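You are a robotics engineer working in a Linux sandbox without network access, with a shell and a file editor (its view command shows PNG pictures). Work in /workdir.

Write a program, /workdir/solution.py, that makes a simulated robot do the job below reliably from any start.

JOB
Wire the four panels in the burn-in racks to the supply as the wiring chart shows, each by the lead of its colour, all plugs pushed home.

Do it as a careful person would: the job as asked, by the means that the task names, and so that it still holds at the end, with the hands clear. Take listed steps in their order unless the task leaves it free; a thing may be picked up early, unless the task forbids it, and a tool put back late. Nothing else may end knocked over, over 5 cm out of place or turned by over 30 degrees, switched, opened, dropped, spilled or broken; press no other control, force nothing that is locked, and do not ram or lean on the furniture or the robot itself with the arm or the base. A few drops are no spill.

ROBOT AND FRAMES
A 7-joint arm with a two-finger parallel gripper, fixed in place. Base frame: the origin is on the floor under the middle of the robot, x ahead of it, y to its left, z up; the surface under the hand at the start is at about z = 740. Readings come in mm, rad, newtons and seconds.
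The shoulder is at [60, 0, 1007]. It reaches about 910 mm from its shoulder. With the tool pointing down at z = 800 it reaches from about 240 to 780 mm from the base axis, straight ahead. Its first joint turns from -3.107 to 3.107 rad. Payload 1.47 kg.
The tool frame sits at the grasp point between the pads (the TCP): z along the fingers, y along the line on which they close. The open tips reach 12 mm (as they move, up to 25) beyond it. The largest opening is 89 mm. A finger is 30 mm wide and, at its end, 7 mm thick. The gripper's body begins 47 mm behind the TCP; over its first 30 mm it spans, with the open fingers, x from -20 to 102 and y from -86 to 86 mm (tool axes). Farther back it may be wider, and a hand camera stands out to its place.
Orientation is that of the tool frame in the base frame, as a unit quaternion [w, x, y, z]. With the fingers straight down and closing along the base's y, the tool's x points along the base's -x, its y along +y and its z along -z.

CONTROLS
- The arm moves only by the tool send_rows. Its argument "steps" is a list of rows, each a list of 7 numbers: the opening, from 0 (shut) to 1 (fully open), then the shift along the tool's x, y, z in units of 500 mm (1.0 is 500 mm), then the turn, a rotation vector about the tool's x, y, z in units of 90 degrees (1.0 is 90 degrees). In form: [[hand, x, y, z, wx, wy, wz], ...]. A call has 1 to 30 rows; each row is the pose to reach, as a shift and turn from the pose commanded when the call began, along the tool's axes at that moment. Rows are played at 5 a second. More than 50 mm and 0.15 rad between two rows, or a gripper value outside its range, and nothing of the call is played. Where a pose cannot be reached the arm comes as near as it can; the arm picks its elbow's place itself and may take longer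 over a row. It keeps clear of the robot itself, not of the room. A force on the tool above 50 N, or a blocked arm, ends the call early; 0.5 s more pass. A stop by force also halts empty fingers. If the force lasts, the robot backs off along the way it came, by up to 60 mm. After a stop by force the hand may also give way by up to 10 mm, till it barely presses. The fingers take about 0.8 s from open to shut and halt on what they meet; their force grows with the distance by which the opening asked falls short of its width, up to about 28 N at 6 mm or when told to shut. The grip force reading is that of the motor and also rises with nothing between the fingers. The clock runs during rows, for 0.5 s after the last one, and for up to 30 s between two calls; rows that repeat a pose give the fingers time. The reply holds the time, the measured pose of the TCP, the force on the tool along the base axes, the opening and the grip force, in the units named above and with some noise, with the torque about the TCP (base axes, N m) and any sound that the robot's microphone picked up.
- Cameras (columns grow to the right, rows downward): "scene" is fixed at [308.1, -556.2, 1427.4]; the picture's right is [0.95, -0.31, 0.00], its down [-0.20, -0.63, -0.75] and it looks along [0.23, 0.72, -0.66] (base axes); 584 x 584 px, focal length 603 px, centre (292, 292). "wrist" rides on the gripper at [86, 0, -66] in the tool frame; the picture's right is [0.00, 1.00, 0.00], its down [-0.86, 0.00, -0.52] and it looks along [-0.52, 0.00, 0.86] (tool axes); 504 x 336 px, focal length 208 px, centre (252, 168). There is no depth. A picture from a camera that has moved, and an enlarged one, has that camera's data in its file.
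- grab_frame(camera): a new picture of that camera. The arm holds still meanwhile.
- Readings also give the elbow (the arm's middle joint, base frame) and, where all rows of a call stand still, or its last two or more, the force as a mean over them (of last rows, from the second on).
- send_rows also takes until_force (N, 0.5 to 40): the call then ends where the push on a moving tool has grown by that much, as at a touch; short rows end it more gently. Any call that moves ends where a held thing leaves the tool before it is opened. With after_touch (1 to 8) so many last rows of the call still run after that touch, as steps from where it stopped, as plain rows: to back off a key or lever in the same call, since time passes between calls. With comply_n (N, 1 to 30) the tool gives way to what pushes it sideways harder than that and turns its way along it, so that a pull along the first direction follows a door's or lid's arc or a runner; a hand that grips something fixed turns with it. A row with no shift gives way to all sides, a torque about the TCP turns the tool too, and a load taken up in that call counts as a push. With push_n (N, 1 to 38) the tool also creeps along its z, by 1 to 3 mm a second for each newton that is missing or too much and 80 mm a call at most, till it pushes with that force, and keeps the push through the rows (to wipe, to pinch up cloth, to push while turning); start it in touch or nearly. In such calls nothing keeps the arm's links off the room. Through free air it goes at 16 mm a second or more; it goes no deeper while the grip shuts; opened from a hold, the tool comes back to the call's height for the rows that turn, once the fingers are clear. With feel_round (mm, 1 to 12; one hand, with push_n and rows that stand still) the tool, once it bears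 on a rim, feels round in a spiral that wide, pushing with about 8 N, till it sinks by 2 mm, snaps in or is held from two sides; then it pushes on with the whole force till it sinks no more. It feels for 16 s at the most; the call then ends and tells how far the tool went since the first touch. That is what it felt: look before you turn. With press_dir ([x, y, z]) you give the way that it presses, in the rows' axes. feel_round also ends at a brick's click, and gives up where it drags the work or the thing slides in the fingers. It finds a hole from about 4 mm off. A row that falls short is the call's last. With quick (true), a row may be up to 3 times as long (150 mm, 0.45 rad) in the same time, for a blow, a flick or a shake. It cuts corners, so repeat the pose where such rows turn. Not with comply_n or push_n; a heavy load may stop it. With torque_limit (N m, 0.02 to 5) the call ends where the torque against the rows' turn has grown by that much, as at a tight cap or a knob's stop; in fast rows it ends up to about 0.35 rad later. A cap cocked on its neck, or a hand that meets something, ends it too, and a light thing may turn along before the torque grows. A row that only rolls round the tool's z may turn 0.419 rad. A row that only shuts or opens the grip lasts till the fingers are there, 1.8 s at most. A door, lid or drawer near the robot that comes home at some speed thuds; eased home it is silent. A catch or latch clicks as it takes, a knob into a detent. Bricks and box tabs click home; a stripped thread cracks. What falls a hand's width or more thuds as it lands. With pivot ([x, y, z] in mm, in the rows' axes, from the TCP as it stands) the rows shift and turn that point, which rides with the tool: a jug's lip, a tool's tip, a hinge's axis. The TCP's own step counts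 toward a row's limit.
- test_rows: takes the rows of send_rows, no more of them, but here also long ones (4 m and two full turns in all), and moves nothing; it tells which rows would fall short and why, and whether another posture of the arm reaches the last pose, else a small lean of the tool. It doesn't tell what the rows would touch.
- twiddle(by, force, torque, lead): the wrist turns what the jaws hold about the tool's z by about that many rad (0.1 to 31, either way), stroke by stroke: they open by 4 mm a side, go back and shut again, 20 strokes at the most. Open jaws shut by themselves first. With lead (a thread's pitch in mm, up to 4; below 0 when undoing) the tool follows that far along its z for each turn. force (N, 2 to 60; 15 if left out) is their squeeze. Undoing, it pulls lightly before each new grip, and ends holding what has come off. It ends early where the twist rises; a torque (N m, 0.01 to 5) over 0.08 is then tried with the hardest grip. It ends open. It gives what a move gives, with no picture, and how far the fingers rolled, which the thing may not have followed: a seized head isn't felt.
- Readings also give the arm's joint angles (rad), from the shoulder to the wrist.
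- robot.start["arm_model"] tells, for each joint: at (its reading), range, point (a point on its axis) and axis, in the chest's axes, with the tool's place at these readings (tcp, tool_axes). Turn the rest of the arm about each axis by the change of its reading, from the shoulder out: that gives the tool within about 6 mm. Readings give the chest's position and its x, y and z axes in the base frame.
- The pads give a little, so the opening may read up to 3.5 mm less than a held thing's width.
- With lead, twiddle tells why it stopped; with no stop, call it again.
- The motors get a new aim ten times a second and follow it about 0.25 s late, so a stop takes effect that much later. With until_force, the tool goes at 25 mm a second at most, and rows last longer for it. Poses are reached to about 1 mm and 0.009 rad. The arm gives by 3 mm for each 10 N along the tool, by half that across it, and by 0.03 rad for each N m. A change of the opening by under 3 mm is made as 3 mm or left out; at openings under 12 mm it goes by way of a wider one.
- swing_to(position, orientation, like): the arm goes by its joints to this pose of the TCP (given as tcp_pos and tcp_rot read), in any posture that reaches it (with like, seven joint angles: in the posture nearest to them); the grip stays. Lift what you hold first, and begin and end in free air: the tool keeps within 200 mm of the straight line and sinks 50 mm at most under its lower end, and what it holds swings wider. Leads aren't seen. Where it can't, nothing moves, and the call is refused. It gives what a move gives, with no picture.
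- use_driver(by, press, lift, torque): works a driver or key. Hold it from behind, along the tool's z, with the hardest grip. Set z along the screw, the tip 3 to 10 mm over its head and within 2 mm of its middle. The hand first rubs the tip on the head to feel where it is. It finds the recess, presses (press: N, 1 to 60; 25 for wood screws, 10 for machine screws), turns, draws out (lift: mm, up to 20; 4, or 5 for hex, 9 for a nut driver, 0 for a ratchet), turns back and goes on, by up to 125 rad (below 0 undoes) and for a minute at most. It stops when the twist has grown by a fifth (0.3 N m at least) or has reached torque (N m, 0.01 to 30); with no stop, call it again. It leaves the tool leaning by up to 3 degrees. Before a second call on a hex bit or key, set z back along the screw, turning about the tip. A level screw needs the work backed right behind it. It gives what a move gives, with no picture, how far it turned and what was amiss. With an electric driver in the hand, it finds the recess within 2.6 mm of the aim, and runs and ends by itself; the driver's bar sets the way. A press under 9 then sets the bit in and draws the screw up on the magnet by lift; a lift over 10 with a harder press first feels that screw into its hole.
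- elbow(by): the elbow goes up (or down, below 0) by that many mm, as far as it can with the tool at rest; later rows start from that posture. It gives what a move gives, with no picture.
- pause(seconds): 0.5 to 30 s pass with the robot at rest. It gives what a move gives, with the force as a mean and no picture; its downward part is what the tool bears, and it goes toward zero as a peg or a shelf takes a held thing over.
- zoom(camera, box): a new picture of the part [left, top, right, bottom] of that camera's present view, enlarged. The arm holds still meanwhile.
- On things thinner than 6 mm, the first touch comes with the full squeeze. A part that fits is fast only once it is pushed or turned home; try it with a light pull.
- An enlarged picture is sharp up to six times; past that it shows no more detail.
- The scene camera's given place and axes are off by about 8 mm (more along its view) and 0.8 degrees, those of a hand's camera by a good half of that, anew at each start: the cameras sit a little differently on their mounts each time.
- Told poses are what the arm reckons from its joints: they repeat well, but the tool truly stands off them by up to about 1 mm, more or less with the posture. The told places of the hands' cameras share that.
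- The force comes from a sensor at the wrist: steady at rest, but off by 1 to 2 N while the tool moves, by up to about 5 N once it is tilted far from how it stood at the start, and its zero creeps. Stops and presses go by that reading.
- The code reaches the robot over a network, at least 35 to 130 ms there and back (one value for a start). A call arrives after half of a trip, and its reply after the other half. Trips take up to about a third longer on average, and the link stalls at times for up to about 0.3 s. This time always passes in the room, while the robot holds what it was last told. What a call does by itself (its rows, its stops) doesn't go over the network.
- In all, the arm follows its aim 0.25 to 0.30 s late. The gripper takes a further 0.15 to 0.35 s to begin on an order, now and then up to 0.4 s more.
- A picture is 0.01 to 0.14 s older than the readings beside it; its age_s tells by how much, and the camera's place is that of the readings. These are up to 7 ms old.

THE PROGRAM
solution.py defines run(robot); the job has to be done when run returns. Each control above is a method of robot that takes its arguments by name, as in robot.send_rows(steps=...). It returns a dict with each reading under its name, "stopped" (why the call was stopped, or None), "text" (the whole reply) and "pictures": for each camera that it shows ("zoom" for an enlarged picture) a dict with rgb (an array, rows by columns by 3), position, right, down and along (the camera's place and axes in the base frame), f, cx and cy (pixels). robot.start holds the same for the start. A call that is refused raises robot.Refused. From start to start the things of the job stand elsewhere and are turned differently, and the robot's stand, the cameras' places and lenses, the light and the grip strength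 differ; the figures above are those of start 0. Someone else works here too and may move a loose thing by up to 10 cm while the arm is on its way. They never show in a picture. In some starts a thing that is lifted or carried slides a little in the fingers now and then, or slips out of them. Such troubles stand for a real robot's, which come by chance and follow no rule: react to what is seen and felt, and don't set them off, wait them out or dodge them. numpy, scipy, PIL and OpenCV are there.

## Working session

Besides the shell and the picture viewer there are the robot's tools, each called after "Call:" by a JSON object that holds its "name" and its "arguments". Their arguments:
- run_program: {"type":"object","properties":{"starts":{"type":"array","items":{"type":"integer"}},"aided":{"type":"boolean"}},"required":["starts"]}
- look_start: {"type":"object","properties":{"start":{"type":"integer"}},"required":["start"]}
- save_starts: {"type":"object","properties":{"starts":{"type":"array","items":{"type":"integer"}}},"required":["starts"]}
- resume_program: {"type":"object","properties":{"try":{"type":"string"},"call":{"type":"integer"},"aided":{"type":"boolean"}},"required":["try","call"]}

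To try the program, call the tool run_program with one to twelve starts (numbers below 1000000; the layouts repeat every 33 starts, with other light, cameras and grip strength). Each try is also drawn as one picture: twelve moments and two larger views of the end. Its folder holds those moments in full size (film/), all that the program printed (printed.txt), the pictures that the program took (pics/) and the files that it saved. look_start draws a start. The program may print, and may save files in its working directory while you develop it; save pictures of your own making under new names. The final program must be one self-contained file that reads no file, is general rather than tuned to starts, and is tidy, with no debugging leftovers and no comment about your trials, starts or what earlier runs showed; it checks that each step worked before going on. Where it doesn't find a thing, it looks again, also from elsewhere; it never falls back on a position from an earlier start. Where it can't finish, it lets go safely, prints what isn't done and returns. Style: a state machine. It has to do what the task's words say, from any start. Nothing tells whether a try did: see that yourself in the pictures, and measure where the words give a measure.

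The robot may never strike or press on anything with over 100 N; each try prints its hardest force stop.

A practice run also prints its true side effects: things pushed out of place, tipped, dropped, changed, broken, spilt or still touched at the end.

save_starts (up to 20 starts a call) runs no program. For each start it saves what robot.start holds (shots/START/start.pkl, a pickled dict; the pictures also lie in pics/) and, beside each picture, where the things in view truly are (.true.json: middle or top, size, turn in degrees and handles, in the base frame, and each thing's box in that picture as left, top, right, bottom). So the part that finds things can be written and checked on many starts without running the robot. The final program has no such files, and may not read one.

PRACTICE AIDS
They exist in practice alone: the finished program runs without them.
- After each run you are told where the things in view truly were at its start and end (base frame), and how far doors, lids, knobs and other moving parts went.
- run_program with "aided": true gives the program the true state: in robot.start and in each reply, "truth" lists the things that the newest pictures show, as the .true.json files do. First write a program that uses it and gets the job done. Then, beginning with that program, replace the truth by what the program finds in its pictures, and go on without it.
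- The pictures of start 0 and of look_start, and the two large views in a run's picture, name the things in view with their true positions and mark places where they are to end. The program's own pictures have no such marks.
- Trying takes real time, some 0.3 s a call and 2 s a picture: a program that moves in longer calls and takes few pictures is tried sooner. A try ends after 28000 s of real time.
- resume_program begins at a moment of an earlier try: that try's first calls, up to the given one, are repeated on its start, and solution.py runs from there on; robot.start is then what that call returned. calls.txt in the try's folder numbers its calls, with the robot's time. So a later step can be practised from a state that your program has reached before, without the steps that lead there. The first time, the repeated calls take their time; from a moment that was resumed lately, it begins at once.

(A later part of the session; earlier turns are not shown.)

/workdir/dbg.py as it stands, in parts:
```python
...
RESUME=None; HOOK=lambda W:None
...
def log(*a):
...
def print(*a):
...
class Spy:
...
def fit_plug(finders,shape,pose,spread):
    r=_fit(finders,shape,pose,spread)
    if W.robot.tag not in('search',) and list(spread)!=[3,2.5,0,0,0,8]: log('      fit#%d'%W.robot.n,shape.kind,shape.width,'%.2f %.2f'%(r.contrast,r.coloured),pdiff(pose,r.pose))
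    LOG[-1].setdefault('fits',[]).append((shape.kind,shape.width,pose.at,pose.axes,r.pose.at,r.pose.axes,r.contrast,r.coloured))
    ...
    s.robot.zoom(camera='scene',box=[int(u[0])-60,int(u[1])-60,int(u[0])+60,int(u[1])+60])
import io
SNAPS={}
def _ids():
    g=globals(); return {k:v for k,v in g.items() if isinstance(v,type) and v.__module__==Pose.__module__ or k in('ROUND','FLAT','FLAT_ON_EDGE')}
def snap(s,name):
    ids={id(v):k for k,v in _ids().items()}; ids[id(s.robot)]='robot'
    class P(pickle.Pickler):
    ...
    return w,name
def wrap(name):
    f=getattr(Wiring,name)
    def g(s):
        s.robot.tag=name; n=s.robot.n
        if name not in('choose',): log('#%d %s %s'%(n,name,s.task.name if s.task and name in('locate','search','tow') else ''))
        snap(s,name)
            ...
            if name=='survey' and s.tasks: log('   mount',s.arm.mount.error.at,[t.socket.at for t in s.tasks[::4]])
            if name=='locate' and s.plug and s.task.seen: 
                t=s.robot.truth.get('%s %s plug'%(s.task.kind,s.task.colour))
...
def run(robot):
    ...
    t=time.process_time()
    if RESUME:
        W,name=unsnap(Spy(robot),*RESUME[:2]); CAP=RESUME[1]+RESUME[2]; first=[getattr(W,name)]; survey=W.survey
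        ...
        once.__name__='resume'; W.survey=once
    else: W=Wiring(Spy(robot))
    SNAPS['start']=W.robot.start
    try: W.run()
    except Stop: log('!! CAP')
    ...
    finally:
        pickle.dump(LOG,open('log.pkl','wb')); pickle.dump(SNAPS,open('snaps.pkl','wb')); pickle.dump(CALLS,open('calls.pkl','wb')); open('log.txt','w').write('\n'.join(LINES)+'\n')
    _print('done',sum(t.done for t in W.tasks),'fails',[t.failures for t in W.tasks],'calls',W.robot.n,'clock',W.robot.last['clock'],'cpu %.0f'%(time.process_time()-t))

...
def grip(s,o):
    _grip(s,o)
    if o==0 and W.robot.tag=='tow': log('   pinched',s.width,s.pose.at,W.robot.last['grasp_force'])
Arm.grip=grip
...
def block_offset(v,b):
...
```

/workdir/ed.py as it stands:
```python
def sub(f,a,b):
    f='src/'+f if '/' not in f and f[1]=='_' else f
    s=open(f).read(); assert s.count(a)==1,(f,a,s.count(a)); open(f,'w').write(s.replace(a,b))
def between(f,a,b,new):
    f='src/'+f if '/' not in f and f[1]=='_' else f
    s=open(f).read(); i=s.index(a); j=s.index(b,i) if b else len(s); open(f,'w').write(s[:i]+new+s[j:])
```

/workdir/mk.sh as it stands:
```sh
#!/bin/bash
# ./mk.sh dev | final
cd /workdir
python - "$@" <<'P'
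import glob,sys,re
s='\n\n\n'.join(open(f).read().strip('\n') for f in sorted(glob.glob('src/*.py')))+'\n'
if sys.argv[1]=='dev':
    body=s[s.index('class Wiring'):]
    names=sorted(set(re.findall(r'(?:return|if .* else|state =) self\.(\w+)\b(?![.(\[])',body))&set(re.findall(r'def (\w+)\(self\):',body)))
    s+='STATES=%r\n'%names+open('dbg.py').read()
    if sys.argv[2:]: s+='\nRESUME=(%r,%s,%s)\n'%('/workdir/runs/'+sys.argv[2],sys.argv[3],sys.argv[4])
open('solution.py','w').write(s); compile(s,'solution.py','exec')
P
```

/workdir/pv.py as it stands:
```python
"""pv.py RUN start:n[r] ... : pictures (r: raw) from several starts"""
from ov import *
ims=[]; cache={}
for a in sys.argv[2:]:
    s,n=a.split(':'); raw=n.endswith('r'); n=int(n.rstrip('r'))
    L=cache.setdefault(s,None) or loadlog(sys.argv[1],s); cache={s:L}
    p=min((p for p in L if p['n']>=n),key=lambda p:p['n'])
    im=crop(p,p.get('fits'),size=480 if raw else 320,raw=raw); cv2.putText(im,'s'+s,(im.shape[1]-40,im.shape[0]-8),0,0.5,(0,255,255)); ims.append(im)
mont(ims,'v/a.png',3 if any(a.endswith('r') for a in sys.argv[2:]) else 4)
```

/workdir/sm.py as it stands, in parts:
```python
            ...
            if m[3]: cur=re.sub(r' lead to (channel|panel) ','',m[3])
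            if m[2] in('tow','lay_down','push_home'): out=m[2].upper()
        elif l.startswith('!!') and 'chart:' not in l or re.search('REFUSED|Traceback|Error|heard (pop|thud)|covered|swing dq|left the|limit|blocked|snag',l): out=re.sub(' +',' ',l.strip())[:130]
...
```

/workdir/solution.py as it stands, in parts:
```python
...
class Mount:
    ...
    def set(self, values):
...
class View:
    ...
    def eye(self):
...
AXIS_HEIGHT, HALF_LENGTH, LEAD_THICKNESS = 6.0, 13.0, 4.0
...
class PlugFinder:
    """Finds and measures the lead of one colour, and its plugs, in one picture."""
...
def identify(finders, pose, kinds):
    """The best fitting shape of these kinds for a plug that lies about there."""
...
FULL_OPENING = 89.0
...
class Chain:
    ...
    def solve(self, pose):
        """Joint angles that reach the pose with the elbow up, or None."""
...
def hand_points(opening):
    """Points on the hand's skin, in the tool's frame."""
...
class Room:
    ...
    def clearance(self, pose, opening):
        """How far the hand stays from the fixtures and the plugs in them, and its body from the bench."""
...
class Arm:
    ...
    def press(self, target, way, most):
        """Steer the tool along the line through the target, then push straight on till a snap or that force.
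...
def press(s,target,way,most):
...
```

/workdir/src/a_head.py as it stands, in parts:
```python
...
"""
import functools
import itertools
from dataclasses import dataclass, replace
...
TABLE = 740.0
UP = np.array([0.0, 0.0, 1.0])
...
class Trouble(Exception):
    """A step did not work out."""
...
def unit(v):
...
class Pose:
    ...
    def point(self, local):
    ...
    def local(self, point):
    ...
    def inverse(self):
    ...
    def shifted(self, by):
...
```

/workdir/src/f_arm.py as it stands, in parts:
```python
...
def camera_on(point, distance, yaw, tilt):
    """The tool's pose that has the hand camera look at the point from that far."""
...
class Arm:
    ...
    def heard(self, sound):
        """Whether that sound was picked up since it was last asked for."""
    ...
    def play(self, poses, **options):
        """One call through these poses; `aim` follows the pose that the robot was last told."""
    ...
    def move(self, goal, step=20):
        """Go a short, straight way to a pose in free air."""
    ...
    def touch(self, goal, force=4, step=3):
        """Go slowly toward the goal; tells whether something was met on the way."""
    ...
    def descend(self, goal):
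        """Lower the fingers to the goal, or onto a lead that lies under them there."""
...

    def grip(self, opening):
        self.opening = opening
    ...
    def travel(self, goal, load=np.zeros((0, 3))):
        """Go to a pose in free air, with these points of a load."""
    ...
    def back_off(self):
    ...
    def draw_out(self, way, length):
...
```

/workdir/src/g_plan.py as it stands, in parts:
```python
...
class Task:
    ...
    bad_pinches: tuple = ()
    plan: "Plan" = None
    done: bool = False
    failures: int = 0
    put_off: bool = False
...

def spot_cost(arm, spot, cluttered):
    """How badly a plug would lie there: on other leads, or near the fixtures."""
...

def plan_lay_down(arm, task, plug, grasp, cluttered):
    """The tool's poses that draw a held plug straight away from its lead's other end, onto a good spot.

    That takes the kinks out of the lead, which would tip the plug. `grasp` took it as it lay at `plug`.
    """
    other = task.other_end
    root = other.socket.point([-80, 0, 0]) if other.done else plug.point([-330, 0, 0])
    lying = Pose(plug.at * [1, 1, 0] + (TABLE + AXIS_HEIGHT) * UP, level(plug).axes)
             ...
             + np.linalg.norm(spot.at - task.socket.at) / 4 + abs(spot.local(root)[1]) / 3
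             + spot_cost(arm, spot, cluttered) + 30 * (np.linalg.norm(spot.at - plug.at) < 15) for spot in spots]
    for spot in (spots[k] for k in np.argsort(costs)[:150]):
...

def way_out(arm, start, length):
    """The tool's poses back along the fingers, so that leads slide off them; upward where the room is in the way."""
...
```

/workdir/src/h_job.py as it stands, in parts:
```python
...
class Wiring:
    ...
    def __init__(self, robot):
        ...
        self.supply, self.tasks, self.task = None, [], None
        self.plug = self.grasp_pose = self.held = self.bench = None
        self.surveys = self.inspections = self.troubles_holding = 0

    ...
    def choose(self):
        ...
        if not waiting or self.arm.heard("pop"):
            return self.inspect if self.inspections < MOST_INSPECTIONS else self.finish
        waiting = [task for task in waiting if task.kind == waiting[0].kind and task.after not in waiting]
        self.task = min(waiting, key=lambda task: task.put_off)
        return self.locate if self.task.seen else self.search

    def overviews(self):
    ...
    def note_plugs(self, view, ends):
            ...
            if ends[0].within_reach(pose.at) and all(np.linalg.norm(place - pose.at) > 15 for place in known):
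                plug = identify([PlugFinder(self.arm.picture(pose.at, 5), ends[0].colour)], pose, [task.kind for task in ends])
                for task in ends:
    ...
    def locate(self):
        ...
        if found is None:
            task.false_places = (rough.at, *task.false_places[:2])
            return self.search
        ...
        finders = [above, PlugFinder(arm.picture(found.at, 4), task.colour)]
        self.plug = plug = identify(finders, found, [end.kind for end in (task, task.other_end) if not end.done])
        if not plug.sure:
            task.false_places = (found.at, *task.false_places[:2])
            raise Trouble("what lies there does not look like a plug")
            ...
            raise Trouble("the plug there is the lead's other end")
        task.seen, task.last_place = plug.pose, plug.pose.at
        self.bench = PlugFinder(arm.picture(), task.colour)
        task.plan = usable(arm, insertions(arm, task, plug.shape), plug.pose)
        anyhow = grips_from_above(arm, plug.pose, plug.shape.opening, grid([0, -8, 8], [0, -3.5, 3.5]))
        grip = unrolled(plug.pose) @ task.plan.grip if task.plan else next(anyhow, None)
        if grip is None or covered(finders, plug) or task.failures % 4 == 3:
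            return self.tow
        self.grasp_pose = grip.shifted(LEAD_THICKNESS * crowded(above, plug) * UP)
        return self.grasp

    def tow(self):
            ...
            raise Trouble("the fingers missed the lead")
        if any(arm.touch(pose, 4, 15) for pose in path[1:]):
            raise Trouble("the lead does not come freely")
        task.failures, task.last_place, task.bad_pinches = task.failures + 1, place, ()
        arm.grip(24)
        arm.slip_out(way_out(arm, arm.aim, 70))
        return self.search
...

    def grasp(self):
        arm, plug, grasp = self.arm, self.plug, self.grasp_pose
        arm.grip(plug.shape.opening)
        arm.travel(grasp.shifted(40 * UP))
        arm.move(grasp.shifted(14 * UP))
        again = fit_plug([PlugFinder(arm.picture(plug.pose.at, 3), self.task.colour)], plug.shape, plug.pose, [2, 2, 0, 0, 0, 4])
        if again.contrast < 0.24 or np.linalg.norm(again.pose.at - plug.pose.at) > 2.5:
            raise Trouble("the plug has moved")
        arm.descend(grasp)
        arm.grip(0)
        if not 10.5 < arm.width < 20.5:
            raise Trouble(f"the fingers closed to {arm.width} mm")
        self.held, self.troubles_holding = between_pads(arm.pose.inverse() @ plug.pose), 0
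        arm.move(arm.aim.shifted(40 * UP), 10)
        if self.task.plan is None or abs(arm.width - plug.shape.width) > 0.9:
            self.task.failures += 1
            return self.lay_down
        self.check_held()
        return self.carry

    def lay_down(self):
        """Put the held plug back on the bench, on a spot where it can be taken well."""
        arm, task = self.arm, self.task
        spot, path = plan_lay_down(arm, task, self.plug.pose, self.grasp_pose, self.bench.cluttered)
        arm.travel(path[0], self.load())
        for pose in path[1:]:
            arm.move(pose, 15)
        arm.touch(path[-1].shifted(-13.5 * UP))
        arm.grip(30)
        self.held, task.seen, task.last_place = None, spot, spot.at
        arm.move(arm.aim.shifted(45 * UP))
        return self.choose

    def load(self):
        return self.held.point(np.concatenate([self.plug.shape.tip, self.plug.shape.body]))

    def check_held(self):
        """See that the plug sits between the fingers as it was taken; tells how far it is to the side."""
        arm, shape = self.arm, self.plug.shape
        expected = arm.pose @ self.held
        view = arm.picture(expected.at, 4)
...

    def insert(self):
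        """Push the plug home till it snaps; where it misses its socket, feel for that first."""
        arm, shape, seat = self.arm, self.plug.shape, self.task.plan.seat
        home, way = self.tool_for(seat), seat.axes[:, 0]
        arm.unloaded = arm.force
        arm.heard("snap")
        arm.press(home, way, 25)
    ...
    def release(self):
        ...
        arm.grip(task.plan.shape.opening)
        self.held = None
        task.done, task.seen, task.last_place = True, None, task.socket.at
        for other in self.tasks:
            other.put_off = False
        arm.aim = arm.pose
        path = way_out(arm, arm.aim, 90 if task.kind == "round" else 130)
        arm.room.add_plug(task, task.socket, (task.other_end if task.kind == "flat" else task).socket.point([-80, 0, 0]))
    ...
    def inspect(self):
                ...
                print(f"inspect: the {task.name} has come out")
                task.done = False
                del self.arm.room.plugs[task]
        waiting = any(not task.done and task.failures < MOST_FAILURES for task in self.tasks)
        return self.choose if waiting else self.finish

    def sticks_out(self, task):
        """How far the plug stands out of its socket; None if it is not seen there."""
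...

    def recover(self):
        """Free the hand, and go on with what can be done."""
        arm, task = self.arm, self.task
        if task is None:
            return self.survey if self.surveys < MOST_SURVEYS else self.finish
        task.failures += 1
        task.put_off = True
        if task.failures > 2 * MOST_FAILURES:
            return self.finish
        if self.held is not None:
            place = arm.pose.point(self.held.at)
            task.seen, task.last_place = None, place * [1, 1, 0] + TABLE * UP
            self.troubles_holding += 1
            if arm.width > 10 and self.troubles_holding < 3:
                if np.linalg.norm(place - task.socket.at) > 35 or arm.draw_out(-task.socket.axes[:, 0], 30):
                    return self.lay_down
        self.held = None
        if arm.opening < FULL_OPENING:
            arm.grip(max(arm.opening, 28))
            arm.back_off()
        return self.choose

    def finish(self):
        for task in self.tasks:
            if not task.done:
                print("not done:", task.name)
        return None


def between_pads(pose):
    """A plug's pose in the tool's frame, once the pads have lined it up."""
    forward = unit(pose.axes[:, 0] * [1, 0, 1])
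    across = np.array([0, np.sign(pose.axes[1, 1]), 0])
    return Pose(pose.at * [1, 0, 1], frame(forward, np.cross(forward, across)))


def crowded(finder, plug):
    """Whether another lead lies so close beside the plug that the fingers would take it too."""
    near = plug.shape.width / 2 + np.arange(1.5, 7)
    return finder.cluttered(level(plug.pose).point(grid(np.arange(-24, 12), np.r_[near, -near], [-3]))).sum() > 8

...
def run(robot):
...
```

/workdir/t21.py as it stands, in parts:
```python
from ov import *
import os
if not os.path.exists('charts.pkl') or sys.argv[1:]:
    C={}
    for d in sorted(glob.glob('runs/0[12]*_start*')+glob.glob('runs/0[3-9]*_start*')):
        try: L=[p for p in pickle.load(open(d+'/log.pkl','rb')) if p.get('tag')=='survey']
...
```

```bash
cd /workdir && cat > e1.py <<'E'
from ed import *
import re
# task keeps its own pickup
sub('g_plan.py','''    plan: "Plan" = None
    done: bool = False
''','''    plug: Sighting = None
    bench: PlugFinder = None
    grasp: Pose = None
    plan: "Plan" = None
    at_socket: bool = False
    done: bool = False
''')
sub('g_plan.py','''def spot_cost(arm, spot, cluttered):''','''def raised(grip, gap):
    """The grip, with its fingertips at least that far off the bench."""
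    return grip.shifted(max(TABLE + gap - grip.point(hand_points(20))[:, 2].min(), 0) * UP)


def spot_cost(arm, spot, cluttered):''')
sub('g_plan.py','''def plan_lay_down(arm, task, plug, grasp, cluttered):
    """The tool's poses that draw a held plug straight away from its lead's other end, onto a good spot.

    That takes the kinks out of the lead, which would tip the plug. `grasp` took it as it lay at `plug`.
    """
    other = task.other_end
''','''def plan_lay_down(arm, task):
    """A good spot for the held plug, and the tool's poses that draw it there straight away from the lead's other end.

    That takes the kinks out of the lead, which would tip the plug.
    """
    plug, grasp, other = task.plug.pose, task.grasp, task.other_end
''')
sub('g_plan.py','''             + spot_cost(arm, spot, cluttered) + 30 * (np.linalg.norm(spot.at - plug.at) < 15) for spot in spots]''',
'''             + spot_cost(arm, spot, task.bench.cluttered) + 30 * (np.linalg.norm(spot.at - plug.at) < 15)
             for spot in spots]''')
sub('h_job.py','''        self.plug = self.grasp_pose = self.held = self.bench = None
''','''        self.held = None
''')
sub('h_job.py','''        self.task = min(waiting, key=lambda task: task.put_off)
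        return self.locate if self.task.seen else self.search
''','''        self.task = task = min(waiting, key=lambda task: task.put_off)
        return self.regrasp if task.at_socket else self.locate if task.seen else self.search
''')
sub('h_job.py','''            task.false_places = (rough.at, *task.false_places[:2])''','''            task.false_places += (rough.at,)''')
sub('h_job.py','''            task.false_places = (found.at, *task.false_places[:2])''','''            task.false_places += (rough.at,)''')
sub('h_job.py','''        self.plug = plug = identify(''','''        plug = identify(''')
sub('h_job.py','''        task.seen, task.last_place = plug.pose, plug.pose.at
        self.bench = PlugFinder(arm.picture(), task.colour)
''','''        task.plug, task.seen, task.last_place = plug, plug.pose, plug.pose.at
        task.bench = PlugFinder(arm.picture(), task.colour)
''')
sub('h_job.py','''        if grip is None or covered(finders, plug) or task.failures % 4 == 3:
            return self.tow
        self.grasp_pose = grip.shifted(LEAD_THICKNESS * crowded(above, plug) * UP)
''','''        if grip is None or covered(finders, plug) or task.failures % 3 == 2:
            return self.tow
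        task.grasp = raised(grip, 3.6) if crowded(above, plug) else grip
''')
sub('h_job.py','''        if any(arm.touch(pose, 4, 15) for pose in path[1:]):
            raise Trouble("the lead does not come freely")
''','''        if any(arm.touch(pose, 4, 15) for pose in path[1:-1]):
            raise Trouble("the lead does not come freely")
        arm.touch(path[-1], 4, 15)
''')
between('h_job.py','''    def grasp(self):''','''    def insert(self):''','''    def grasp(self):
        """Take the plug off the bench; where the fingers catch a lead with it, take it again a little higher."""
        arm, task = self.arm, self.task
        shape, pose = task.plug.shape, task.plug.pose
        arm.grip(shape.opening)
        arm.travel(task.grasp.shifted(40 * UP))
        arm.move(task.grasp.shifted(14 * UP))
        again = fit_plug([PlugFinder(arm.picture(pose.at, 3), task.colour)], shape, pose, [2, 2, 0, 0, 0, 4])
        if again.contrast < 0.24 or np.linalg.norm(again.pose.at - pose.at) > 2.5:
            raise Trouble("the plug has moved")
        arm.descend(task.grasp)
        arm.grip(0)
        for gap in (3.6, 4.8):
            if arm.width > shape.width + 0.9:
                arm.grip(shape.opening)
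                arm.play([raised(arm.aim, gap)])
                arm.grip(0)
        if not 10.5 < arm.width < 20.5:
            raise Trouble(f"the fingers closed to {arm.width} mm")
        self.held, self.troubles_holding = between_pads(arm.pose.inverse() @ pose), 0
        arm.move(arm.aim.shifted(40 * UP), 10)
        if task.plan is None or not -0.7 < arm.width - shape.width < 0.9:
            task.failures += 1
            return self.lay_down
        self.check_held()
        return self.carry

    def regrasp(self):
        """Take hold again of a plug that was left part of the way in its socket."""
        arm, task, plan = self.arm, self.task, self.task.plan
        out = self.sticks_out(task)
        if out is None or task.failures % 4 == 3:
            task.at_socket = False
            return self.search
        path = way_in(arm, plan.seat.shifted(-out * plan.seat.axes[:, 0]) @ plan.grip, plan.shape.opening)
        arm.grip(plan.shape.opening)
        arm.travel(path[0])
        arm.come_in(path)
        arm.grip(0)
        if abs(arm.width - plan.shape.width) > 1.5:
            raise Trouble(f"the fingers closed to {arm.width} mm")
        self.held, self.troubles_holding = plan.grip.inverse(), 0
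        return self.insert

    def lay_down(self):
        """Put the held plug back on the bench, on a spot where it can be taken well."""
        arm, task = self.arm, self.task
        spot, path = plan_lay_down(arm, task)
        arm.travel(path[0], self.load())
        for pose in path[1:]:
            arm.move(pose, 15)
        arm.touch(path[-1].shifted(-13.5 * UP))
        arm.grip(30)
        self.held, task.seen, task.last_place = None, spot, spot.at
        arm.move(arm.aim.shifted(45 * UP))
        return self.choose

    def load(self):
        shape = self.task.plug.shape
        return self.held.point(np.concatenate([shape.tip, shape.body]))

    def check_held(self):
        """See that the plug sits between the fingers as it was taken; tells how far it is to the side."""
        arm, shape = self.arm, self.task.plug.shape
        expected = arm.pose @ self.held
        view = arm.picture(expected.at, 4)
        plug = fit_plug([PlugFinder(view, self.task.colour)], shape, expected, [3, 0.5, 3, 0, 6, 1])
        if plug.contrast < 0.25 or abs(arm.width - shape.width) > 1.5:
            raise Trouble("the plug is not seen in the fingers")
        if np.linalg.norm(np.cross(plug.pose.at - expected.at, unit(expected.at - view.eye.at))) > 3.8:
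            raise Trouble("the plug has slid in the fingers")
        return expected.local(plug.pose.at)[1]

    def tool_for(self, plug_pose):
        return plug_pose @ self.held.inverse()

    def carry(self):
        """Bring the plug before its socket, and line it up by sight."""
        arm, shape, seat = self.arm, self.task.plan.shape, self.task.plan.seat
        path = way_in(arm, self.tool_for(seat.shifted(-(shape.tip_length + 8) * seat.axes[:, 0])), shape.width)
        arm.travel(path[0], self.load())
        aside = self.check_held()
        arm.come_in(path)
        if shape.kind == "flat":
            aside -= block_offset(arm.picture(seat.at, 4), seat.shifted((HALF_LENGTH + 2.5) * seat.axes[:, 0]))
        self.held = self.held.shifted(0.7 * np.clip(aside, -2.5, 2.5) * self.held.axes[:, 1])
        return self.insert

''')
sub('h_job.py','''        arm, shape, seat = self.arm, self.plug.shape, self.task.plan.seat
        home, way = self.tool_for(seat), seat.axes[:, 0]
        arm.unloaded = arm.force
''','''        arm, shape, seat = self.arm, self.task.plan.shape, self.task.plan.seat
        home, way = self.tool_for(seat), seat.axes[:, 0]
''')
sub('h_job.py','''        task.done, task.seen, task.last_place = True, None, task.socket.at
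''','''        task.done, task.at_socket, task.seen, task.last_place = True, False, None, task.socket.at
''')
sub('h_job.py','''        path = way_out(arm, arm.aim, 90 if task.kind == "round" else 130)''','''        path = way_out(arm, arm.aim, arm.opening, 90 if task.kind == "round" else 130)''')
sub('h_job.py','''        arm.slip_out(way_out(arm, arm.aim, 70))''','''        arm.slip_out(way_out(arm, arm.aim, arm.opening, 70))''')
sub('h_job.py','''                task.done = False
''','''                task.done, task.at_socket = False, out is not None
''')
sub('h_job.py','''        return self.choose if waiting else self.finish

    def sticks_out''','''        return self.choose if waiting else self.withdraw

    def sticks_out''')
sub('h_job.py','''            return self.inspect if self.inspections < MOST_INSPECTIONS else self.finish
''','''            return self.inspect if self.inspections < MOST_INSPECTIONS else self.withdraw
''')
between('h_job.py','''    def recover(self):''','''def between_pads''','''    def recover(self):
        """Free the hand, and go on with what can be done."""
        arm, task = self.arm, self.task
        if task is None:
            return self.survey if self.surveys < MOST_SURVEYS else self.finish
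        task.failures += 1
        task.put_off = True
        if task.failures > 2 * MOST_FAILURES:
            return self.finish
        if self.held is not None:
            place = arm.pose.point(self.held.at)
            task.seen, task.last_place = None, place * [1, 1, 0] + TABLE * UP
            task.at_socket = np.linalg.norm(place - task.socket.at) < 35
            self.troubles_holding += 1
            if arm.width > 10 and (not task.at_socket or arm.draw_out(-task.socket.axes[:, 0], 30)):
                task.at_socket = False
                if self.troubles_holding < 3:
                    return self.lay_down
                arm.set_down()
        self.held = None
        if arm.opening < FULL_OPENING:
            arm.grip(max(arm.opening, 28))
            arm.back_off()
        return self.choose

    def withdraw(self):
        """Take the hand well clear of the leads; should a plug be heard to come out meanwhile, go back to it."""
        self.arm.go_to_one_of([camera_on(np.array([self.supply.at[0] - 100, self.supply.at[1], TABLE]), 460, 0, 38)])
        return self.inspect if self.arm.heard("pop") and self.inspections < MOST_INSPECTIONS else self.finish

    def finish(self):
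        """End with the fingers open, and tell what is not done."""
        if self.arm.opening < 28:
            with contextlib.suppress(self.robot.Refused):
                self.arm.grip(28)
        for name in [task.name for task in self.tasks if not task.done] if self.tasks else ["any of the wiring"]:
            print("not done:", name)
        return None


''')
sub('a_head.py','import functools\n','import contextlib\nimport functools\n')
between('g_plan.py','def way_out(',None,'''def way_out(arm, start, opening, length):
    """The tool's poses back along the fingers, so that leads slide off them; upward where the room is in the way."""
    path = [start]
    for _ in range(length // 5):
        least = min(4, arm.room.clearance(path[-1], opening))
        steps = [path[-1].shifted(5 * unit(steep * UP - start.axes[:, 2])) for steep in (0, 0.5, 1.5, 5, 100)]
        path.append(next((pose for pose in steps if arm.room.clearance(pose, opening) >= least), steps[-1]))
    return path[1:]


def way_in(arm, goal, opening):
    """The tool's poses that come to the goal along the fingers, so that no lead is swept up."""
    reached = itertools.takewhile(lambda pose: arm.chain.solve(pose) is not None, way_out(arm, goal, opening, 100))
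    return [goal, *reached][::-1]
''')
sub('f_arm.py','''    def grip(self, opening):''','''    def set_down(self):
        """Lower what the hand holds till it rests on something."""
        for _ in range(5):
            if self.touch(self.aim.shifted(-80 * UP), 4, 8):
                return

    def come_in(self, path):
        """Follow the path gently to a socket, and note the force with which the tool ends, unloaded."""
        if self.play(path, until_force=7)["stopped"]:
            raise Trouble("something is in the way to the socket")
        self.unloaded = self.force

    def grip(self, opening):''')
# dev
s=open('dbg.py').read()
i=s.index('import io\nSNAPS'); j=s.index('def wrap(name):')
s=s[:i]+s[j:]
s=s.replace("        snap(s,name)\n","").replace("if name=='locate' and s.plug and s.task.seen:","if name=='locate' and s.task.plug and s.task.seen:").replace("s.plug.","s.task.plug.")
i=s.index('    if RESUME:'); j=s.index('    try: W.run()')
s=s[:i]+"    W=Wiring(Spy(robot))\n"+s[j:]
s=s.replace("pickle.dump(SNAPS,open('snaps.pkl','wb')); ","").replace('CAP=760','CAP=1100')
s=s.replace("if W.robot.tag not in('search',) and","if W.robot.tag not in('search','locate') and")
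s=s.replace("in('locate','search','tow')","in('locate','search','tow','regrasp')")
s=s.replace("    if o==0 and W.robot.tag=='tow'","    if o==0 and W.robot.tag in('grasp','regrasp'): log('      shut',s.width,'tips %.1f'%(s.pose.point(hand_points(20))[:,2].min()-TABLE))\n    if o==0 and W.robot.tag=='tow'")
s+='''
import os
if os.path.exists('/workdir/hook.py'): pass
'''*0
open('dbg.py','w').write(s)
E
python e1.py && grep -n "self\.plug\|self\.bench\|grasp_pose\|LEAD_THICKNESS" src/*.py; sed -i "s/'push_home'/'regrasp'/" sm.py; ./mk.sh dev && tail -1 solution.py; grep -n "^STATES" solution.py
```

```text
src/d_plug.py:67:AXIS_HEIGHT, HALF_LENGTH, LEAD_THICKNESS = 6.0, 13.0, 4.0
src/e_model.py:120:        self.fixtures, self.plates, self.plugs, self.leads = [], [], {}, []
src/e_model.py:133:        self.plugs[name] = Box(socket, (-65, -8, -8), (0, 8, 8))
src/e_model.py:139:        boxes = [*self.fixtures, *self.plugs.values(), *more]
src/h_job.py:119:            places = finder.patches(self.arm.room, LEAD_THICKNESS / 2, 0.8, 3.5)
    r=_bo(v,b); log('      block %.1f'%r); return r
1609:STATES=['carry', 'choose', 'finish', 'grasp', 'insert', 'inspect', 'lay_down', 'locate', 'recover', 'regrasp', 'release', 'search', 'survey', 'tow', 'withdraw']
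```

```bash
cd /workdir && cat > hook_half.py <<'E'

_ins=Wiring.insert
HALVED=set()
def insert(s):
    if s.task.name in HALVED: return _ins(s)
    HALVED.add(s.task.name)
    seat=s.task.plan.seat; home=s.tool_for(seat); way=seat.axes[:,0]
    s.arm.press(home,way,4)
    if s.arm.heard('snap'): return s.release
    s.arm.grip(s.task.plan.shape.opening); s.held=None; s.task.at_socket=True; s.task.seen=None; s.task.last_place=s.task.socket.at*[1,1,0]+TABLE*UP
    raise Trouble('TEST let go half way')
insert.__name__='insert'; Wiring.insert=insert
E
./mk.sh dev && cat hook_half.py >> solution.py
```

```text
(no output)
```

Call:
{"name": "run_program", "arguments": {"starts": [3,7], "aided": true}}

```text
start 3: the program ran to its end; ended at 1550 s after 1100 calls; force stops 0; side effects: none; picture: runs/030_start3/film.png
truly, at the start (base frame, mm): red test lead middle [438.0, 209.0, 742.0]; flat red plug middle [437.0, -52.0, 746.0], turned -94.0 degrees; round red plug middle [439.0, 471.0, 746.0], turned 3.0 degrees; yellow test lead middle [447.0, 118.0, 743.0]; flat yellow plug middle [395.0, 370.0, 746.0], turned -75.0 degrees; round yellow plug middle [466.0, -143.0, 746.0], turned 5.0 degrees; blue test lead middle [550.0, 79.0, 742.0]; flat blue plug middle [522.0, -180.0, 746.0], turned -113.0 degrees; round blue plug middle [578.0, 339.0, 746.0], turned -35.0 degrees; white test lead middle [568.0, 326.0, 742.0]; flat white plug middle [515.0, 581.0, 746.0], turned -95.0 degrees; round white plug middle [622.0, 69.0, 746.0], turned 14.0 degrees
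truly, at the end (base frame, mm): red test lead middle [521.0, 130.0, 763.0]; flat red plug middle [436.0, -48.0, 746.0], turned 3.0 degrees; round red plug middle [642.0, 108.0, 780.0], turned 90.0 degrees; yellow test lead middle [442.0, 209.0, 752.0]; flat yellow plug middle [451.0, 367.0, 746.0], turned 92.0 degrees; round yellow plug middle [642.0, 156.0, 780.0], turned -91.0 degrees; blue test lead middle [587.0, 11.0, 758.0]; flat blue plug middle [686.0, -181.0, 774.0], turned 84.0 degrees; round blue plug middle [642.0, 204.0, 780.0], turned 90.0 degrees; white test lead middle [532.0, 252.0, 761.0]; flat white plug middle [560.0, 120.0, 751.0], turned -84.0 degrees; round white plug middle [642.0, 252.0, 780.0], turned 90.0 degrees
done 4 fails [3, 3, 12, 3, 2, 0, 1, 0] calls 1100 clock 1550.0 cpu 72

start 7: the program ran to its end; ended at 1482 s after 1100 calls; force stops 1, the hardest at 50 N; side effects: none; picture: runs/030_start7/film.png
truly, at the start (base frame, mm): red test lead middle [477.0, 47.0, 743.0]; flat red plug middle [466.0, -212.0, 746.0], turned -120.0 degrees; round red plug middle [460.0, 307.0, 746.0], turned -11.0 degrees; yellow test lead middle [468.0, 235.0, 742.0]; flat yellow plug middle [525.0, 487.0, 746.0], turned -117.0 degrees; round yellow plug middle [410.0, -17.0, 746.0], turned -9.0 degrees; blue test lead middle [560.0, 36.0, 742.0]; flat blue plug middle [534.0, -223.0, 746.0], turned -100.0 degrees; round blue plug middle [587.0, 297.0, 746.0], turned -4.0 degrees; white test lead middle [539.0, 156.0, 743.0]; flat white plug middle [525.0, 416.0, 746.0], turned -115.0 degrees; round white plug middle [554.0, -106.0, 747.0], turned -29.0 degrees; wiring chart middle [888.0, 133.0, 908.0], turned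 -90.0 degrees
truly, at the end (base frame, mm): red test lead middle [519.0, 105.0, 761.0]; flat red plug middle [420.0, -66.0, 746.0], turned -5.0 degrees; round red plug middle [642.0, 58.0, 780.0], turned 89.0 degrees; yellow test lead middle [608.0, 309.0, 797.0]; flat yellow plug middle [686.0, 485.0, 789.0], turned 91.0 degrees; round yellow plug middle [642.0, 106.0, 780.0], turned -93.0 degrees; blue test lead middle [588.0, 67.0, 758.0]; flat blue plug middle [558.0, -132.0, 746.0], turned -152.0 degrees; round blue plug middle [642.0, 154.0, 780.0], turned -89.0 degrees; white test lead middle [607.0, 246.0, 789.0]; flat white plug middle [683.0, 402.0, 790.0], turned -89.0 degrees; round white plug middle [642.0, 202.0, 780.0], turned -90.0 degrees; wiring chart middle [888.0, 133.0, 908.0], turned -90.0 degrees
done 6 fails [3, 4, 6, 3, 3, 1, 2, 0] calls 1100 clock 1482.2 cpu 68
```

```bash
cd /workdir && grep -v 'fit#\|recover\|^   at ' runs/030_start3/log.txt | cut -c1-140 | head -150
```

```text
#0 survey 
!! chart: A yellow 3, B white 1, C red 4, D blue 2
   mount [ 0.4  7.5 -3.8] [array([654.9, 155.9, 781.9]), array([684.3, 534.1, 776.8])]
#33 search yellow lead to channel 3
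#52 locate yellow lead to channel 3
#58 grasp 
      shut 11.5 tips 0.4
   width 11.5
#67 carry 
      press [-8.8  0.1 -0.9] [0.1 0.1 0. ] []
!! insert: TEST let go half way
#82 locate blue lead to channel 2
   crowded
#89 grasp 
      shut 11.9 tips 3.8
   width 11.9
#98 carry 
      press [-6.7  0.2 -1.1] [0.  0.1 0.1] []
!! insert: TEST let go half way
#113 locate white lead to channel 1
#120 tow white lead to channel 1
   pinch [582.5 248.1 765.8] plug [621.9  69.9 746.5]
   to [440.  308.1 768. ] [550.5 163.4 746. ]
   pinched 3.1 [582.3 247.9 765.6] 24.0
#139 search white lead to channel 1
#147 locate white lead to channel 1
#153 grasp 
      shut 11.9 tips 2.4
   width 11.9
!! grasp: the plug has slid in the fingers
#162 lay_down 
   lay [560.  168.8 746. ] -20 3
#168 locate red lead to channel 4
#175 grasp 
      shut 11.5 tips 1.2
   width 11.5
#184 carry 
      press [-9.2 -0.5 -2. ] [-0.   0.2  0. ] []
!! insert: TEST let go half way
#200 regrasp yellow lead to channel 3
   out yellow lead to channel 3 None [640.0, 147.0, 746.0]
#212 search yellow lead to channel 3
#216 locate yellow lead to channel 3
#222 tow yellow lead to channel 3
   pinch [594.3  99.1 765.8] plug [639.1 147.  746. ]
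   to [460.   39.1 768. ] [515.9  72.8 746. ]
   pinched 3.1 [594.   99.  765.6] 23.9
#241 search yellow lead to channel 3
#246 locate yellow lead to channel 3
#252 tow yellow lead to channel 3
   pinch [489.5  51.1 768.5] plug [519.4  73.4 747.9]
   to [520.  -28.9 768. ] [519.8   7.7 746. ]
   pinched 5.6 [489.4  51.  768.9] 22.8
#272 search yellow lead to channel 3
#277 locate yellow lead to channel 3
#283 grasp 
      shut 11.9 tips 1.6
   width 11.9
#293 carry 
#296 insert 
      press [ 0.8 -0.1 -1.9] [-0.1  0.4  0.1] ['snap']
#307 release 
#309 regrasp blue lead to channel 2
   out blue lead to channel 2 None [529.0, 271.0, 746.0]
#321 search blue lead to channel 2
#324 locate blue lead to channel 2
#327 search blue lead to channel 2
#331 locate blue lead to channel 2
!! locate: the plug there is the lead's other end
#337 locate white lead to channel 1
#342 tow white lead to channel 1
   pinch [460.8 110.6 765.8] plug [564.2 172.8 747.5]
   to [420.   70.6 768. ] [517.8 140.  746. ]
   pinched 3.1 [460.7 110.4 765.4] 23.4
#360 search white lead to channel 1
#367 locate white lead to channel 1
   crowded
#373 grasp 
      shut 11.9 tips 4.1
   width 11.9
!! grasp: the plug has slid in the fingers
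#385 lay_down 
   lay [520.  154.8 746. ] 61 3
#393 regrasp red lead to channel 4
   out red lead to channel 4 None [633.0, 156.0, 746.0]
#408 search red lead to channel 4
#412 locate red lead to channel 4
#415 search red lead to channel 4
#425 locate red lead to channel 4
#428 search red lead to channel 4
#459 tow red lead to channel 4
   pinch [588.  188.2 765.8] plug [655.3 107.9 740. ]
   to [440.  268.2 768. ] [523.6 206.  746. ]
   pinched 3.1 [587.8 188.5 766.2] 24.4
#479 search red lead to channel 4
#484 locate red lead to channel 4
#490 tow red lead to channel 4
   pinch [441.6 268.2 780.8] plug [490.  240.2 751.5]
   to [400.  328.2 768. ] [439.6 289.4 746. ]
   pinched 2.8 [441.9 268.3 780.8] 23.5
#509 search red lead to channel 4
#518 locate red lead to channel 4
#524 grasp 
      shut 11.5 tips 2.5
   width 11.5
#533 carry 
#537 insert 
      press [ 0.2 -0.4 -0.7] [-0.1  0.2 -0.2] ['snap']
#547 release 
#549 search blue lead to channel 2
#554 locate blue lead to channel 2
#560 tow blue lead to channel 2
   pinch [540.8 248.5 765.8] plug [561.6 277.3 746. ]
   to [460.  308.5 768. ] [493.3 298.3 746. ]
   pinched 5.9 [541.1 248.5 766.3] 22.9
#580 search blue lead to channel 2
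#585 locate blue lead to channel 2
#592 grasp 
      shut 11.9 tips 2.5
   width 11.9
#601 carry 
#605 insert 
      press [ 1.4 -0.  -0.4] [ 0.   0.1 -0.2] ['snap']
#616 release 
#618 locate white lead to channel 1
   crowded
#625 grasp 
      shut 11.9 tips 3.3
   width 11.9
#636 carry 
!! carry: the plug has slid in the fingers
#640 lay_down 
   lay [500.  145.9 746. ] 101 3
#648 locate white lead to channel 1
#655 tow white lead to channel 1
   pinch [534.9  92.7 805.8] plug [515.1 152.7 751.2]
   to [520.   -7.3 768. ] [518.1  55.5 746. ]
   pinched 3.1 [534.6  93.3 805.8] 24.0
#675 search white lead to channel 1
#681 locate white lead to channel 1
#687 grasp 
      shut 11.5 tips 3.3
   width 11.5
#698 lay_down 
   lay [500.   55.3 746. ] 155 3
#706 locate white lead to channel 1
#715 grasp 
      shut 11.9 tips 3.2
   width 11.9
#725 carry 
```

```bash
cd /workdir && grep -v 'fit#\|recover\|^   at \|shut\|grasp $\|carry $\|insert $\|pinch\|   to ' runs/030_start3/log.txt | cut -c1-120 | sed -n '98,200p'; grep -B3 'has slid' runs/030_start*/log.txt | grep fit | cut -c1-150
```

```text
#753 search white lead to channel 1
#758 locate white lead to channel 1
#764 tow white lead to channel 1
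#783 search white lead to channel 1
#795 locate white lead to channel 1
#799 search white lead to channel 1
#829 tow white lead to channel 1
#850 search white lead to channel 1
#874 locate white lead to channel 1
!! locate: the plug there is the lead's other end
#879 search white lead to channel 1
#884 locate white lead to channel 1
#891 tow white lead to channel 1
#910 search white lead to channel 1
#915 locate white lead to channel 1
   width 11.5
      press [ 0.1  0.  -0. ] [ 0.2  0.  -0.1] ['snap']
#944 release 
#946 locate yellow lead to panel A
   width 14.7
      block 1.1
      press [-4.9  0.2 -1.2] [-0.1  0.1  0.3] []
!! insert: TEST let go half way
#982 locate blue lead to panel D
#986 search blue lead to panel D
#999 locate blue lead to panel D
   width 14.7
      block -0.1
      press [-4.2 -0.2 -0.7] [ 0.1 -0.   0. ] []
!! insert: TEST let go half way
#1033 regrasp yellow lead to panel A
   out yellow lead to panel A None [627.0, 510.0, 778.0]
#1051 search yellow lead to panel A
#1080 tow yellow lead to panel A
#1099 search yellow lead to panel A
!! CAP
runs/030_start3/log.txt-      fit#162 round 12.0 0.47 0.00 [-6.8  0.4 -1.8] [-0.  -9.8  0. ]
runs/030_start3/log.txt-      fit#385 round 12.0 0.38 0.04 [-6.2 -0.2 -0.6] [ -0.  -12.6  -0. ]
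runs/030_start3/log.txt-      fit#640 round 12.0 0.45 0.00 [-9.5  0.4 -3.1] [  0.  -14.3   0.4]
runs/030_start7/log.txt-      fit#583 round 12.0 0.34 0.00 [-7.3 -0.2 -0.9] [ 0.  -3.9 -0.8]
runs/030_start7/log.txt-      fit#672 round 12.0 0.35 0.00 [-11.7  -0.8  -6. ] [ 0.   2.4 -1.8]
```

```bash
cd /workdir && grep -v 'fit#\|recover\|^   at \|shut\|grasp $\|carry $\|insert $\|pinch\|   to \|locate [a-z]' runs/030_start7/log.txt | cut -c1-120
```

```text
#0 survey 
!! chart: A yellow 3, B white 1, C red 4, D blue 2
   mount [-3.3 -1.   1.6] [array([655.9, 104.9, 779.9]), array([686.2, 484.1, 775.7])]
#35 search yellow lead to channel 3
   width 11.6
      press [-8.7 -0.5  0.3] [ 0.1 -0.2 -0.2] []
!! insert: TEST let go half way
   width 11.6
      press [-9.2 -0.8  0.3] [-0.1  0.   0.1] []
!! insert: TEST let go half way
   crowded
   width 11.9
      press [-5.5 -0.1  0.2] [-0. -0.  0.] []
!! insert: TEST let go half way
   width 11.6
      press [-8.  -0.7  0.7] [0.  0.2 0.1] []
!! insert: TEST let go half way
#166 regrasp yellow lead to channel 3
   out yellow lead to channel 3 None [632.0, 93.0, 746.0]
#178 search yellow lead to channel 3
#192 tow yellow lead to channel 3
#209 search yellow lead to channel 3
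#221 tow yellow lead to channel 3
#240 search yellow lead to channel 3
   width 11.9
      press [-0.8 -0.3 -0.4] [-0.1  0.1  0.1] ['snap']
#275 release 
#277 regrasp blue lead to channel 2
   out blue lead to channel 2 None [635.0, 159.0, 746.0]
#291 search blue lead to channel 2
#300 tow blue lead to channel 2
#320 search blue lead to channel 2
#353 tow blue lead to channel 2
#372 search blue lead to channel 2
   crowded
   width 11.6
      press [4.9 0.6 4.7] [-0.2  0.3  0.1] []
!! insert: the plug did not snap in; it stayed -5.0 mm short
#423 lay_down 
   lay [480.   30.6 746. ] 36 3
#432 regrasp white lead to channel 1
   out white lead to channel 1 5.960788873245564 [636.0, 199.0, 781.0]
      press [ 4.4 -0.2 -7.7] [0.1 0.2 0. ] []
!! insert: the plug did not snap in; it stayed -4.5 mm short
#459 lay_down 
   lay [ 500.  -117.8  746. ] -95 3
#468 regrasp red lead to channel 4
   out red lead to channel 4 None [617.0, 63.0, 748.0]
#482 search red lead to channel 4
   width 24.0
!! grasp: the plug has moved
   width 11.6
      press [-0.1 -0.4  0.4] [-0.1  0.2  0.1] ['snap']
#532 release 
#541 tow white lead to channel 1
#559 search white lead to channel 1
   width 11.9
!! carry: the plug has slid in the fingers
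#583 lay_down 
   lay [520.  -58.7 746. ] -108 3
#599 tow red lead to channel 4
#616 search red lead to channel 4
   width 11.9
      press [-0.3 -0.7 -0.1] [0.1 0.  0. ] ['snap']
#653 release 
   width 11.6
!! grasp: the plug has slid in the fingers
#672 lay_down 
   lay [500.  -42.7 746. ] -108 3
#687 tow white lead to channel 1
#706 search white lead to channel 1
   width 11.9
      press [ 1.7  0.3 -1.2] [-0.1  0.   0. ] ['snap']
#748 release 
   width 15.1
      block 0.1
      press [-6.8  0.3 -1. ] [-0. -0.  0.] []
!! insert: TEST let go half way
#793 search blue lead to panel D
   width 26.5
!! grasp: something is under the fingers
#811 regrasp yellow lead to panel A
   out yellow lead to panel A None [659.0, 483.0, 779.0]
#830 search yellow lead to panel A
#859 tow yellow lead to panel A
#878 search yellow lead to panel A
#889 tow yellow lead to panel A
#908 search yellow lead to panel A
   width 15.1
      block -0.1
      press [-0.5 -0.  -0.9] [ 0.1 -0.2 -0.1] ['snap']
#949 release 
   width 15.1
      block -0.2
      press [-6.2 -0.1 -0.8] [-0.2 -0.1  0.1] []
!! insert: TEST let go half way
      #997 heard thud  [-0.7, -0.2, 1.3]
   width 26.5
!! grasp: something is under the fingers
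#1013 regrasp white lead to panel B
   out white lead to panel B None [561.0, 440.0, 750.0]
#1032 search white lead to panel B
   width 14.9
      block -0.2
      press [-6.2  0.1  0.5] [0.  0.2 0.1] ['thud']
      felt [-3.   0.2 -2.3] [1.4 1.2 1.4] ['thud']
      #1081 heard snap stopped in row 1: the force on the tool passed its limit at 50 N (the readings are from after the
      press2 [ 0.6 -0.3  0. ] [1.3 1.8 1.8] ['thud', 'snap']
#1082 release 
#1093 tow blue lead to panel D
!! CAP
```

```bash
cd /workdir && python pv.py 30 3:162 3:385 3:640 7:583 7:672 3:152 3:372 3:624 7:411 7:436 7:566 7:660; python cl.py 30 7 405 424;  python cl.py 30 7 436 459
```

```text
405 send_ 1 [ 2.  -0.   0.2] [0. 0. 0.]  -> [621.3 153.1 803.1] [-0.1 -0.4  0.2] 11.6  
406 send_ 1 [ 2.   0.  -0.1] [0. 0. 0.]  -> [623.3 152.3 803.1] [-0.2 -0.5  0.5] 11.6  
407 send_ 1 [ 2.  -0.5 -0.1] [0. 0. 0.]  -> [624.8 153.9 803.1] [-0.1 -0.3  0.3] 11.6  
408 send_ 1 [ 2.   0.6 -0.1] [0. 0. 0.]  -> [624.9 153.8 802.6] [-3.5 -0.1  1.2] 11.6  
409 send_ 1 [ 3.5 -0.1 -0.4] [0. 0. 0.]  -> [625.  153.8 802.4] [-9.6 -0.4  3.1] 11.6  
410 send_ 1 [ 3.5  0.  -1. ] [0. 0. 0.]  -> [625.6 154.2 801.4] [-16.6  -1.5   3.5] 11.6  
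411 send_ 1 [ 3.5  0.4 -1.2] [0. 0. 0.]  -> [626.3 154.1 800.9] [-21.   -1.    3.8] 11.6  
412 send_ 1 [ 3.5  0.2 -1.3] [0. 0. 0.]  -> [629.3 154.  801.4] [-21.7  -1.8   3.1] 11.6  
413 send_ 1 [ 3.5  0.5 -1. ] [0. 0. 0.]  -> [636.1 154.  806.1] [-16.6  -0.3   5.2] 11.9  
414 send_ 1 [ 3.5 -0.  -1.8] [0. 0. 0.]  -> [640.5 153.9 808.2] [-16.8  -0.9   5.1] 11.6  
415 send_ 1 [-7.4 -2.   1.4] [0. 0. 0.]  -> [639.9 153.8 807.9] [-1.  -0.1  0.1] 11.6  
416 send_ 1 [-5.  -0.1  0. ] [0. 0. 0.]  -> [635.2 154.  808.4] [ 0.3 -0.1  0.1] 11.6  
417 send_ 1 [-5.  -0.1  0. ] [0. 0. 0.]  -> [630.6 153.4 808.6] [ 0.2 -0.3  0. ] 11.6  
418 send_ 1 [-5.   0.   0.1] [0. 0. 0.]  -> [625.7 153.9 808.1] [ 0.1 -0.4  0.1] 11.6  
419 send_ 1 [-5.  0.  0.] [0. 0. 0.]  -> [620.3 154.4 808. ] [ 0.2 -0.2  0.2] 11.6  
420 send_ 1 [-5. -0.  0.] [0. 0. 0.]  -> [615.7 154.2 808.5] [ 0.2 -0.1  0.3] 11.6  
421 send_ 1 [-5.  -0.1 -0. ] [0. 0. 0.]  -> [610.6 154.1 808.1] [0.2 0.  0.1] 11.6  
422 send_ 1 [-5.  -0.1  0. ] [0. 0. 0.]  -> [605.4 154.5 808.3] [ 0.1 -0.3 -0.1] 11.6  
423 send_ 1 [ 0.5 -0.5 -0.6] [0. 0. 0.]  -> [605.4 154.3 809.2] [ 0.3 -0.4 -0.1] 11.6  
424 swing   -> [605.4 153.9 863.6] [ 0.3 -0.5 -0.8] 11.6  
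436 send_ 3 [0. 0. 0.] [0. 0. 0.]  -> [590.8 201.1 883.5] [ 0.3 -0.9 -0.3] 88.8  
438 send_ 3 [0. 0. 0.] [0. 0. 0.]  -> [590.8 201.1 883.5] [ 0.  -1.3 -0.2] 24.0  
439 swing   -> [635.  143.9 893.6] [ 0.  -0.9 -0.1] 24.0  
440 swing   -> [628.4 201.5 899.1] [0. 0. 0.] 24.0  
441 send_ 21 [  0.   0. 100.] [0. 0. 0.] ['until_force'] -> [628.6 200.9 799.6] [ 0.  -0.4  0.1] 24.0  
442 send_ 3 [0. 0. 0.] [0. 0. 0.]  -> [628.8 200.9 799.6] [ 0.2 -0.1  0.1] 11.9  
443 send_ 1 [ 2.   0.1 -0.1] [0. 0. 0.]  -> [629.9 200.7 798.5] [-0.1 -0.4  0.5] 11.6  
444 send_ 1 [ 2.  -0.1 -0.8] [0. 0. 0.]  -> [630.8 200.9 799.2] [-2.5 -0.4  0. ] 11.6  
445 send_ 1 [ 2.   0.1 -0.3] [0. 0. 0.]  -> [632.4 200.9 799.1] [-5.  -0.2  0.1] 11.6  
446 send_ 1 [ 3.5 -0.1  0. ] [0. 0. 0.]  -> [632.7 201.  799.3] [-11.4  -2.2   1.7] 11.6  
447 send_ 1 [ 3.5  0.6 -0.6] [0. 0. 0.]  -> [633.4 200.9 799. ] [-16.8  -3.    3.2] 11.6  
448 send_ 1 [ 3.5  0.9 -1.1] [0. 0. 0.]  -> [634.7 201.1 797.9] [-19.7  -1.9   0.2] 11.6  
449 send_ 1 [ 3.5  0.5 -0. ] [0. 0. 0.]  -> [637.3 200.9 795.3] [-18.7  -1.1   0.2] 11.6  
450 send_ 1 [ 3.5  0.2 -0. ] [0. 0. 0.]  -> [640.3 200.9 793.1] [-19.   -0.8  -3.1] 11.9  
451 send_ 1 [-11.8  -2.3   9.5] [0. 0. 0.]  -> [639.  200.6 792. ] [-3.  -0.3  0.2] 11.9  
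452 send_ 1 [-5. -0. -0.] [0. 0. 0.]  -> [635.  201.6 792.7] [ 1.3 -0.3  1.1] 11.9  
453 send_ 1 [-5.  -0.  -0.4] [0. 0. 0.]  -> [630.1 200.9 793.1] [ 1.  -0.2  1.1] 11.9  
454 send_ 1 [-5.  -0.1 -0.4] [0. 0. 0.]  -> [625.2 201.2 793.4] [ 0.9 -0.5  1.1] 11.9  
455 send_ 1 [-5.   0.  -0.4] [0. 0. 0.]  -> [619.8 200.8 793.8] [ 0.9 -0.2  0.7] 11.9  
456 send_ 1 [-5.  -0.1 -0.2] [0. 0. 0.]  -> [614.6 201.1 794.1] [ 0.8 -0.4  0.6] 11.9  
457 send_ 1 [-5.   0.  -0.2] [0. 0. 0.]  -> [610.  201.4 794.2] [ 0.7 -0.4  0.9] 11.9  
458 send_ 1 [-5.   0.  -0.3] [0. 0. 0.]  -> [605.1 200.9 794.6] [ 0.9 -0.7  0.5] 11.9  
459 send_ 1 [ 1.1 -0.2 -0.9] [0. 0. 0.]  -> [606.1 201.2 794.9] [ 0.5 -0.3  0.2] 11.9  
```

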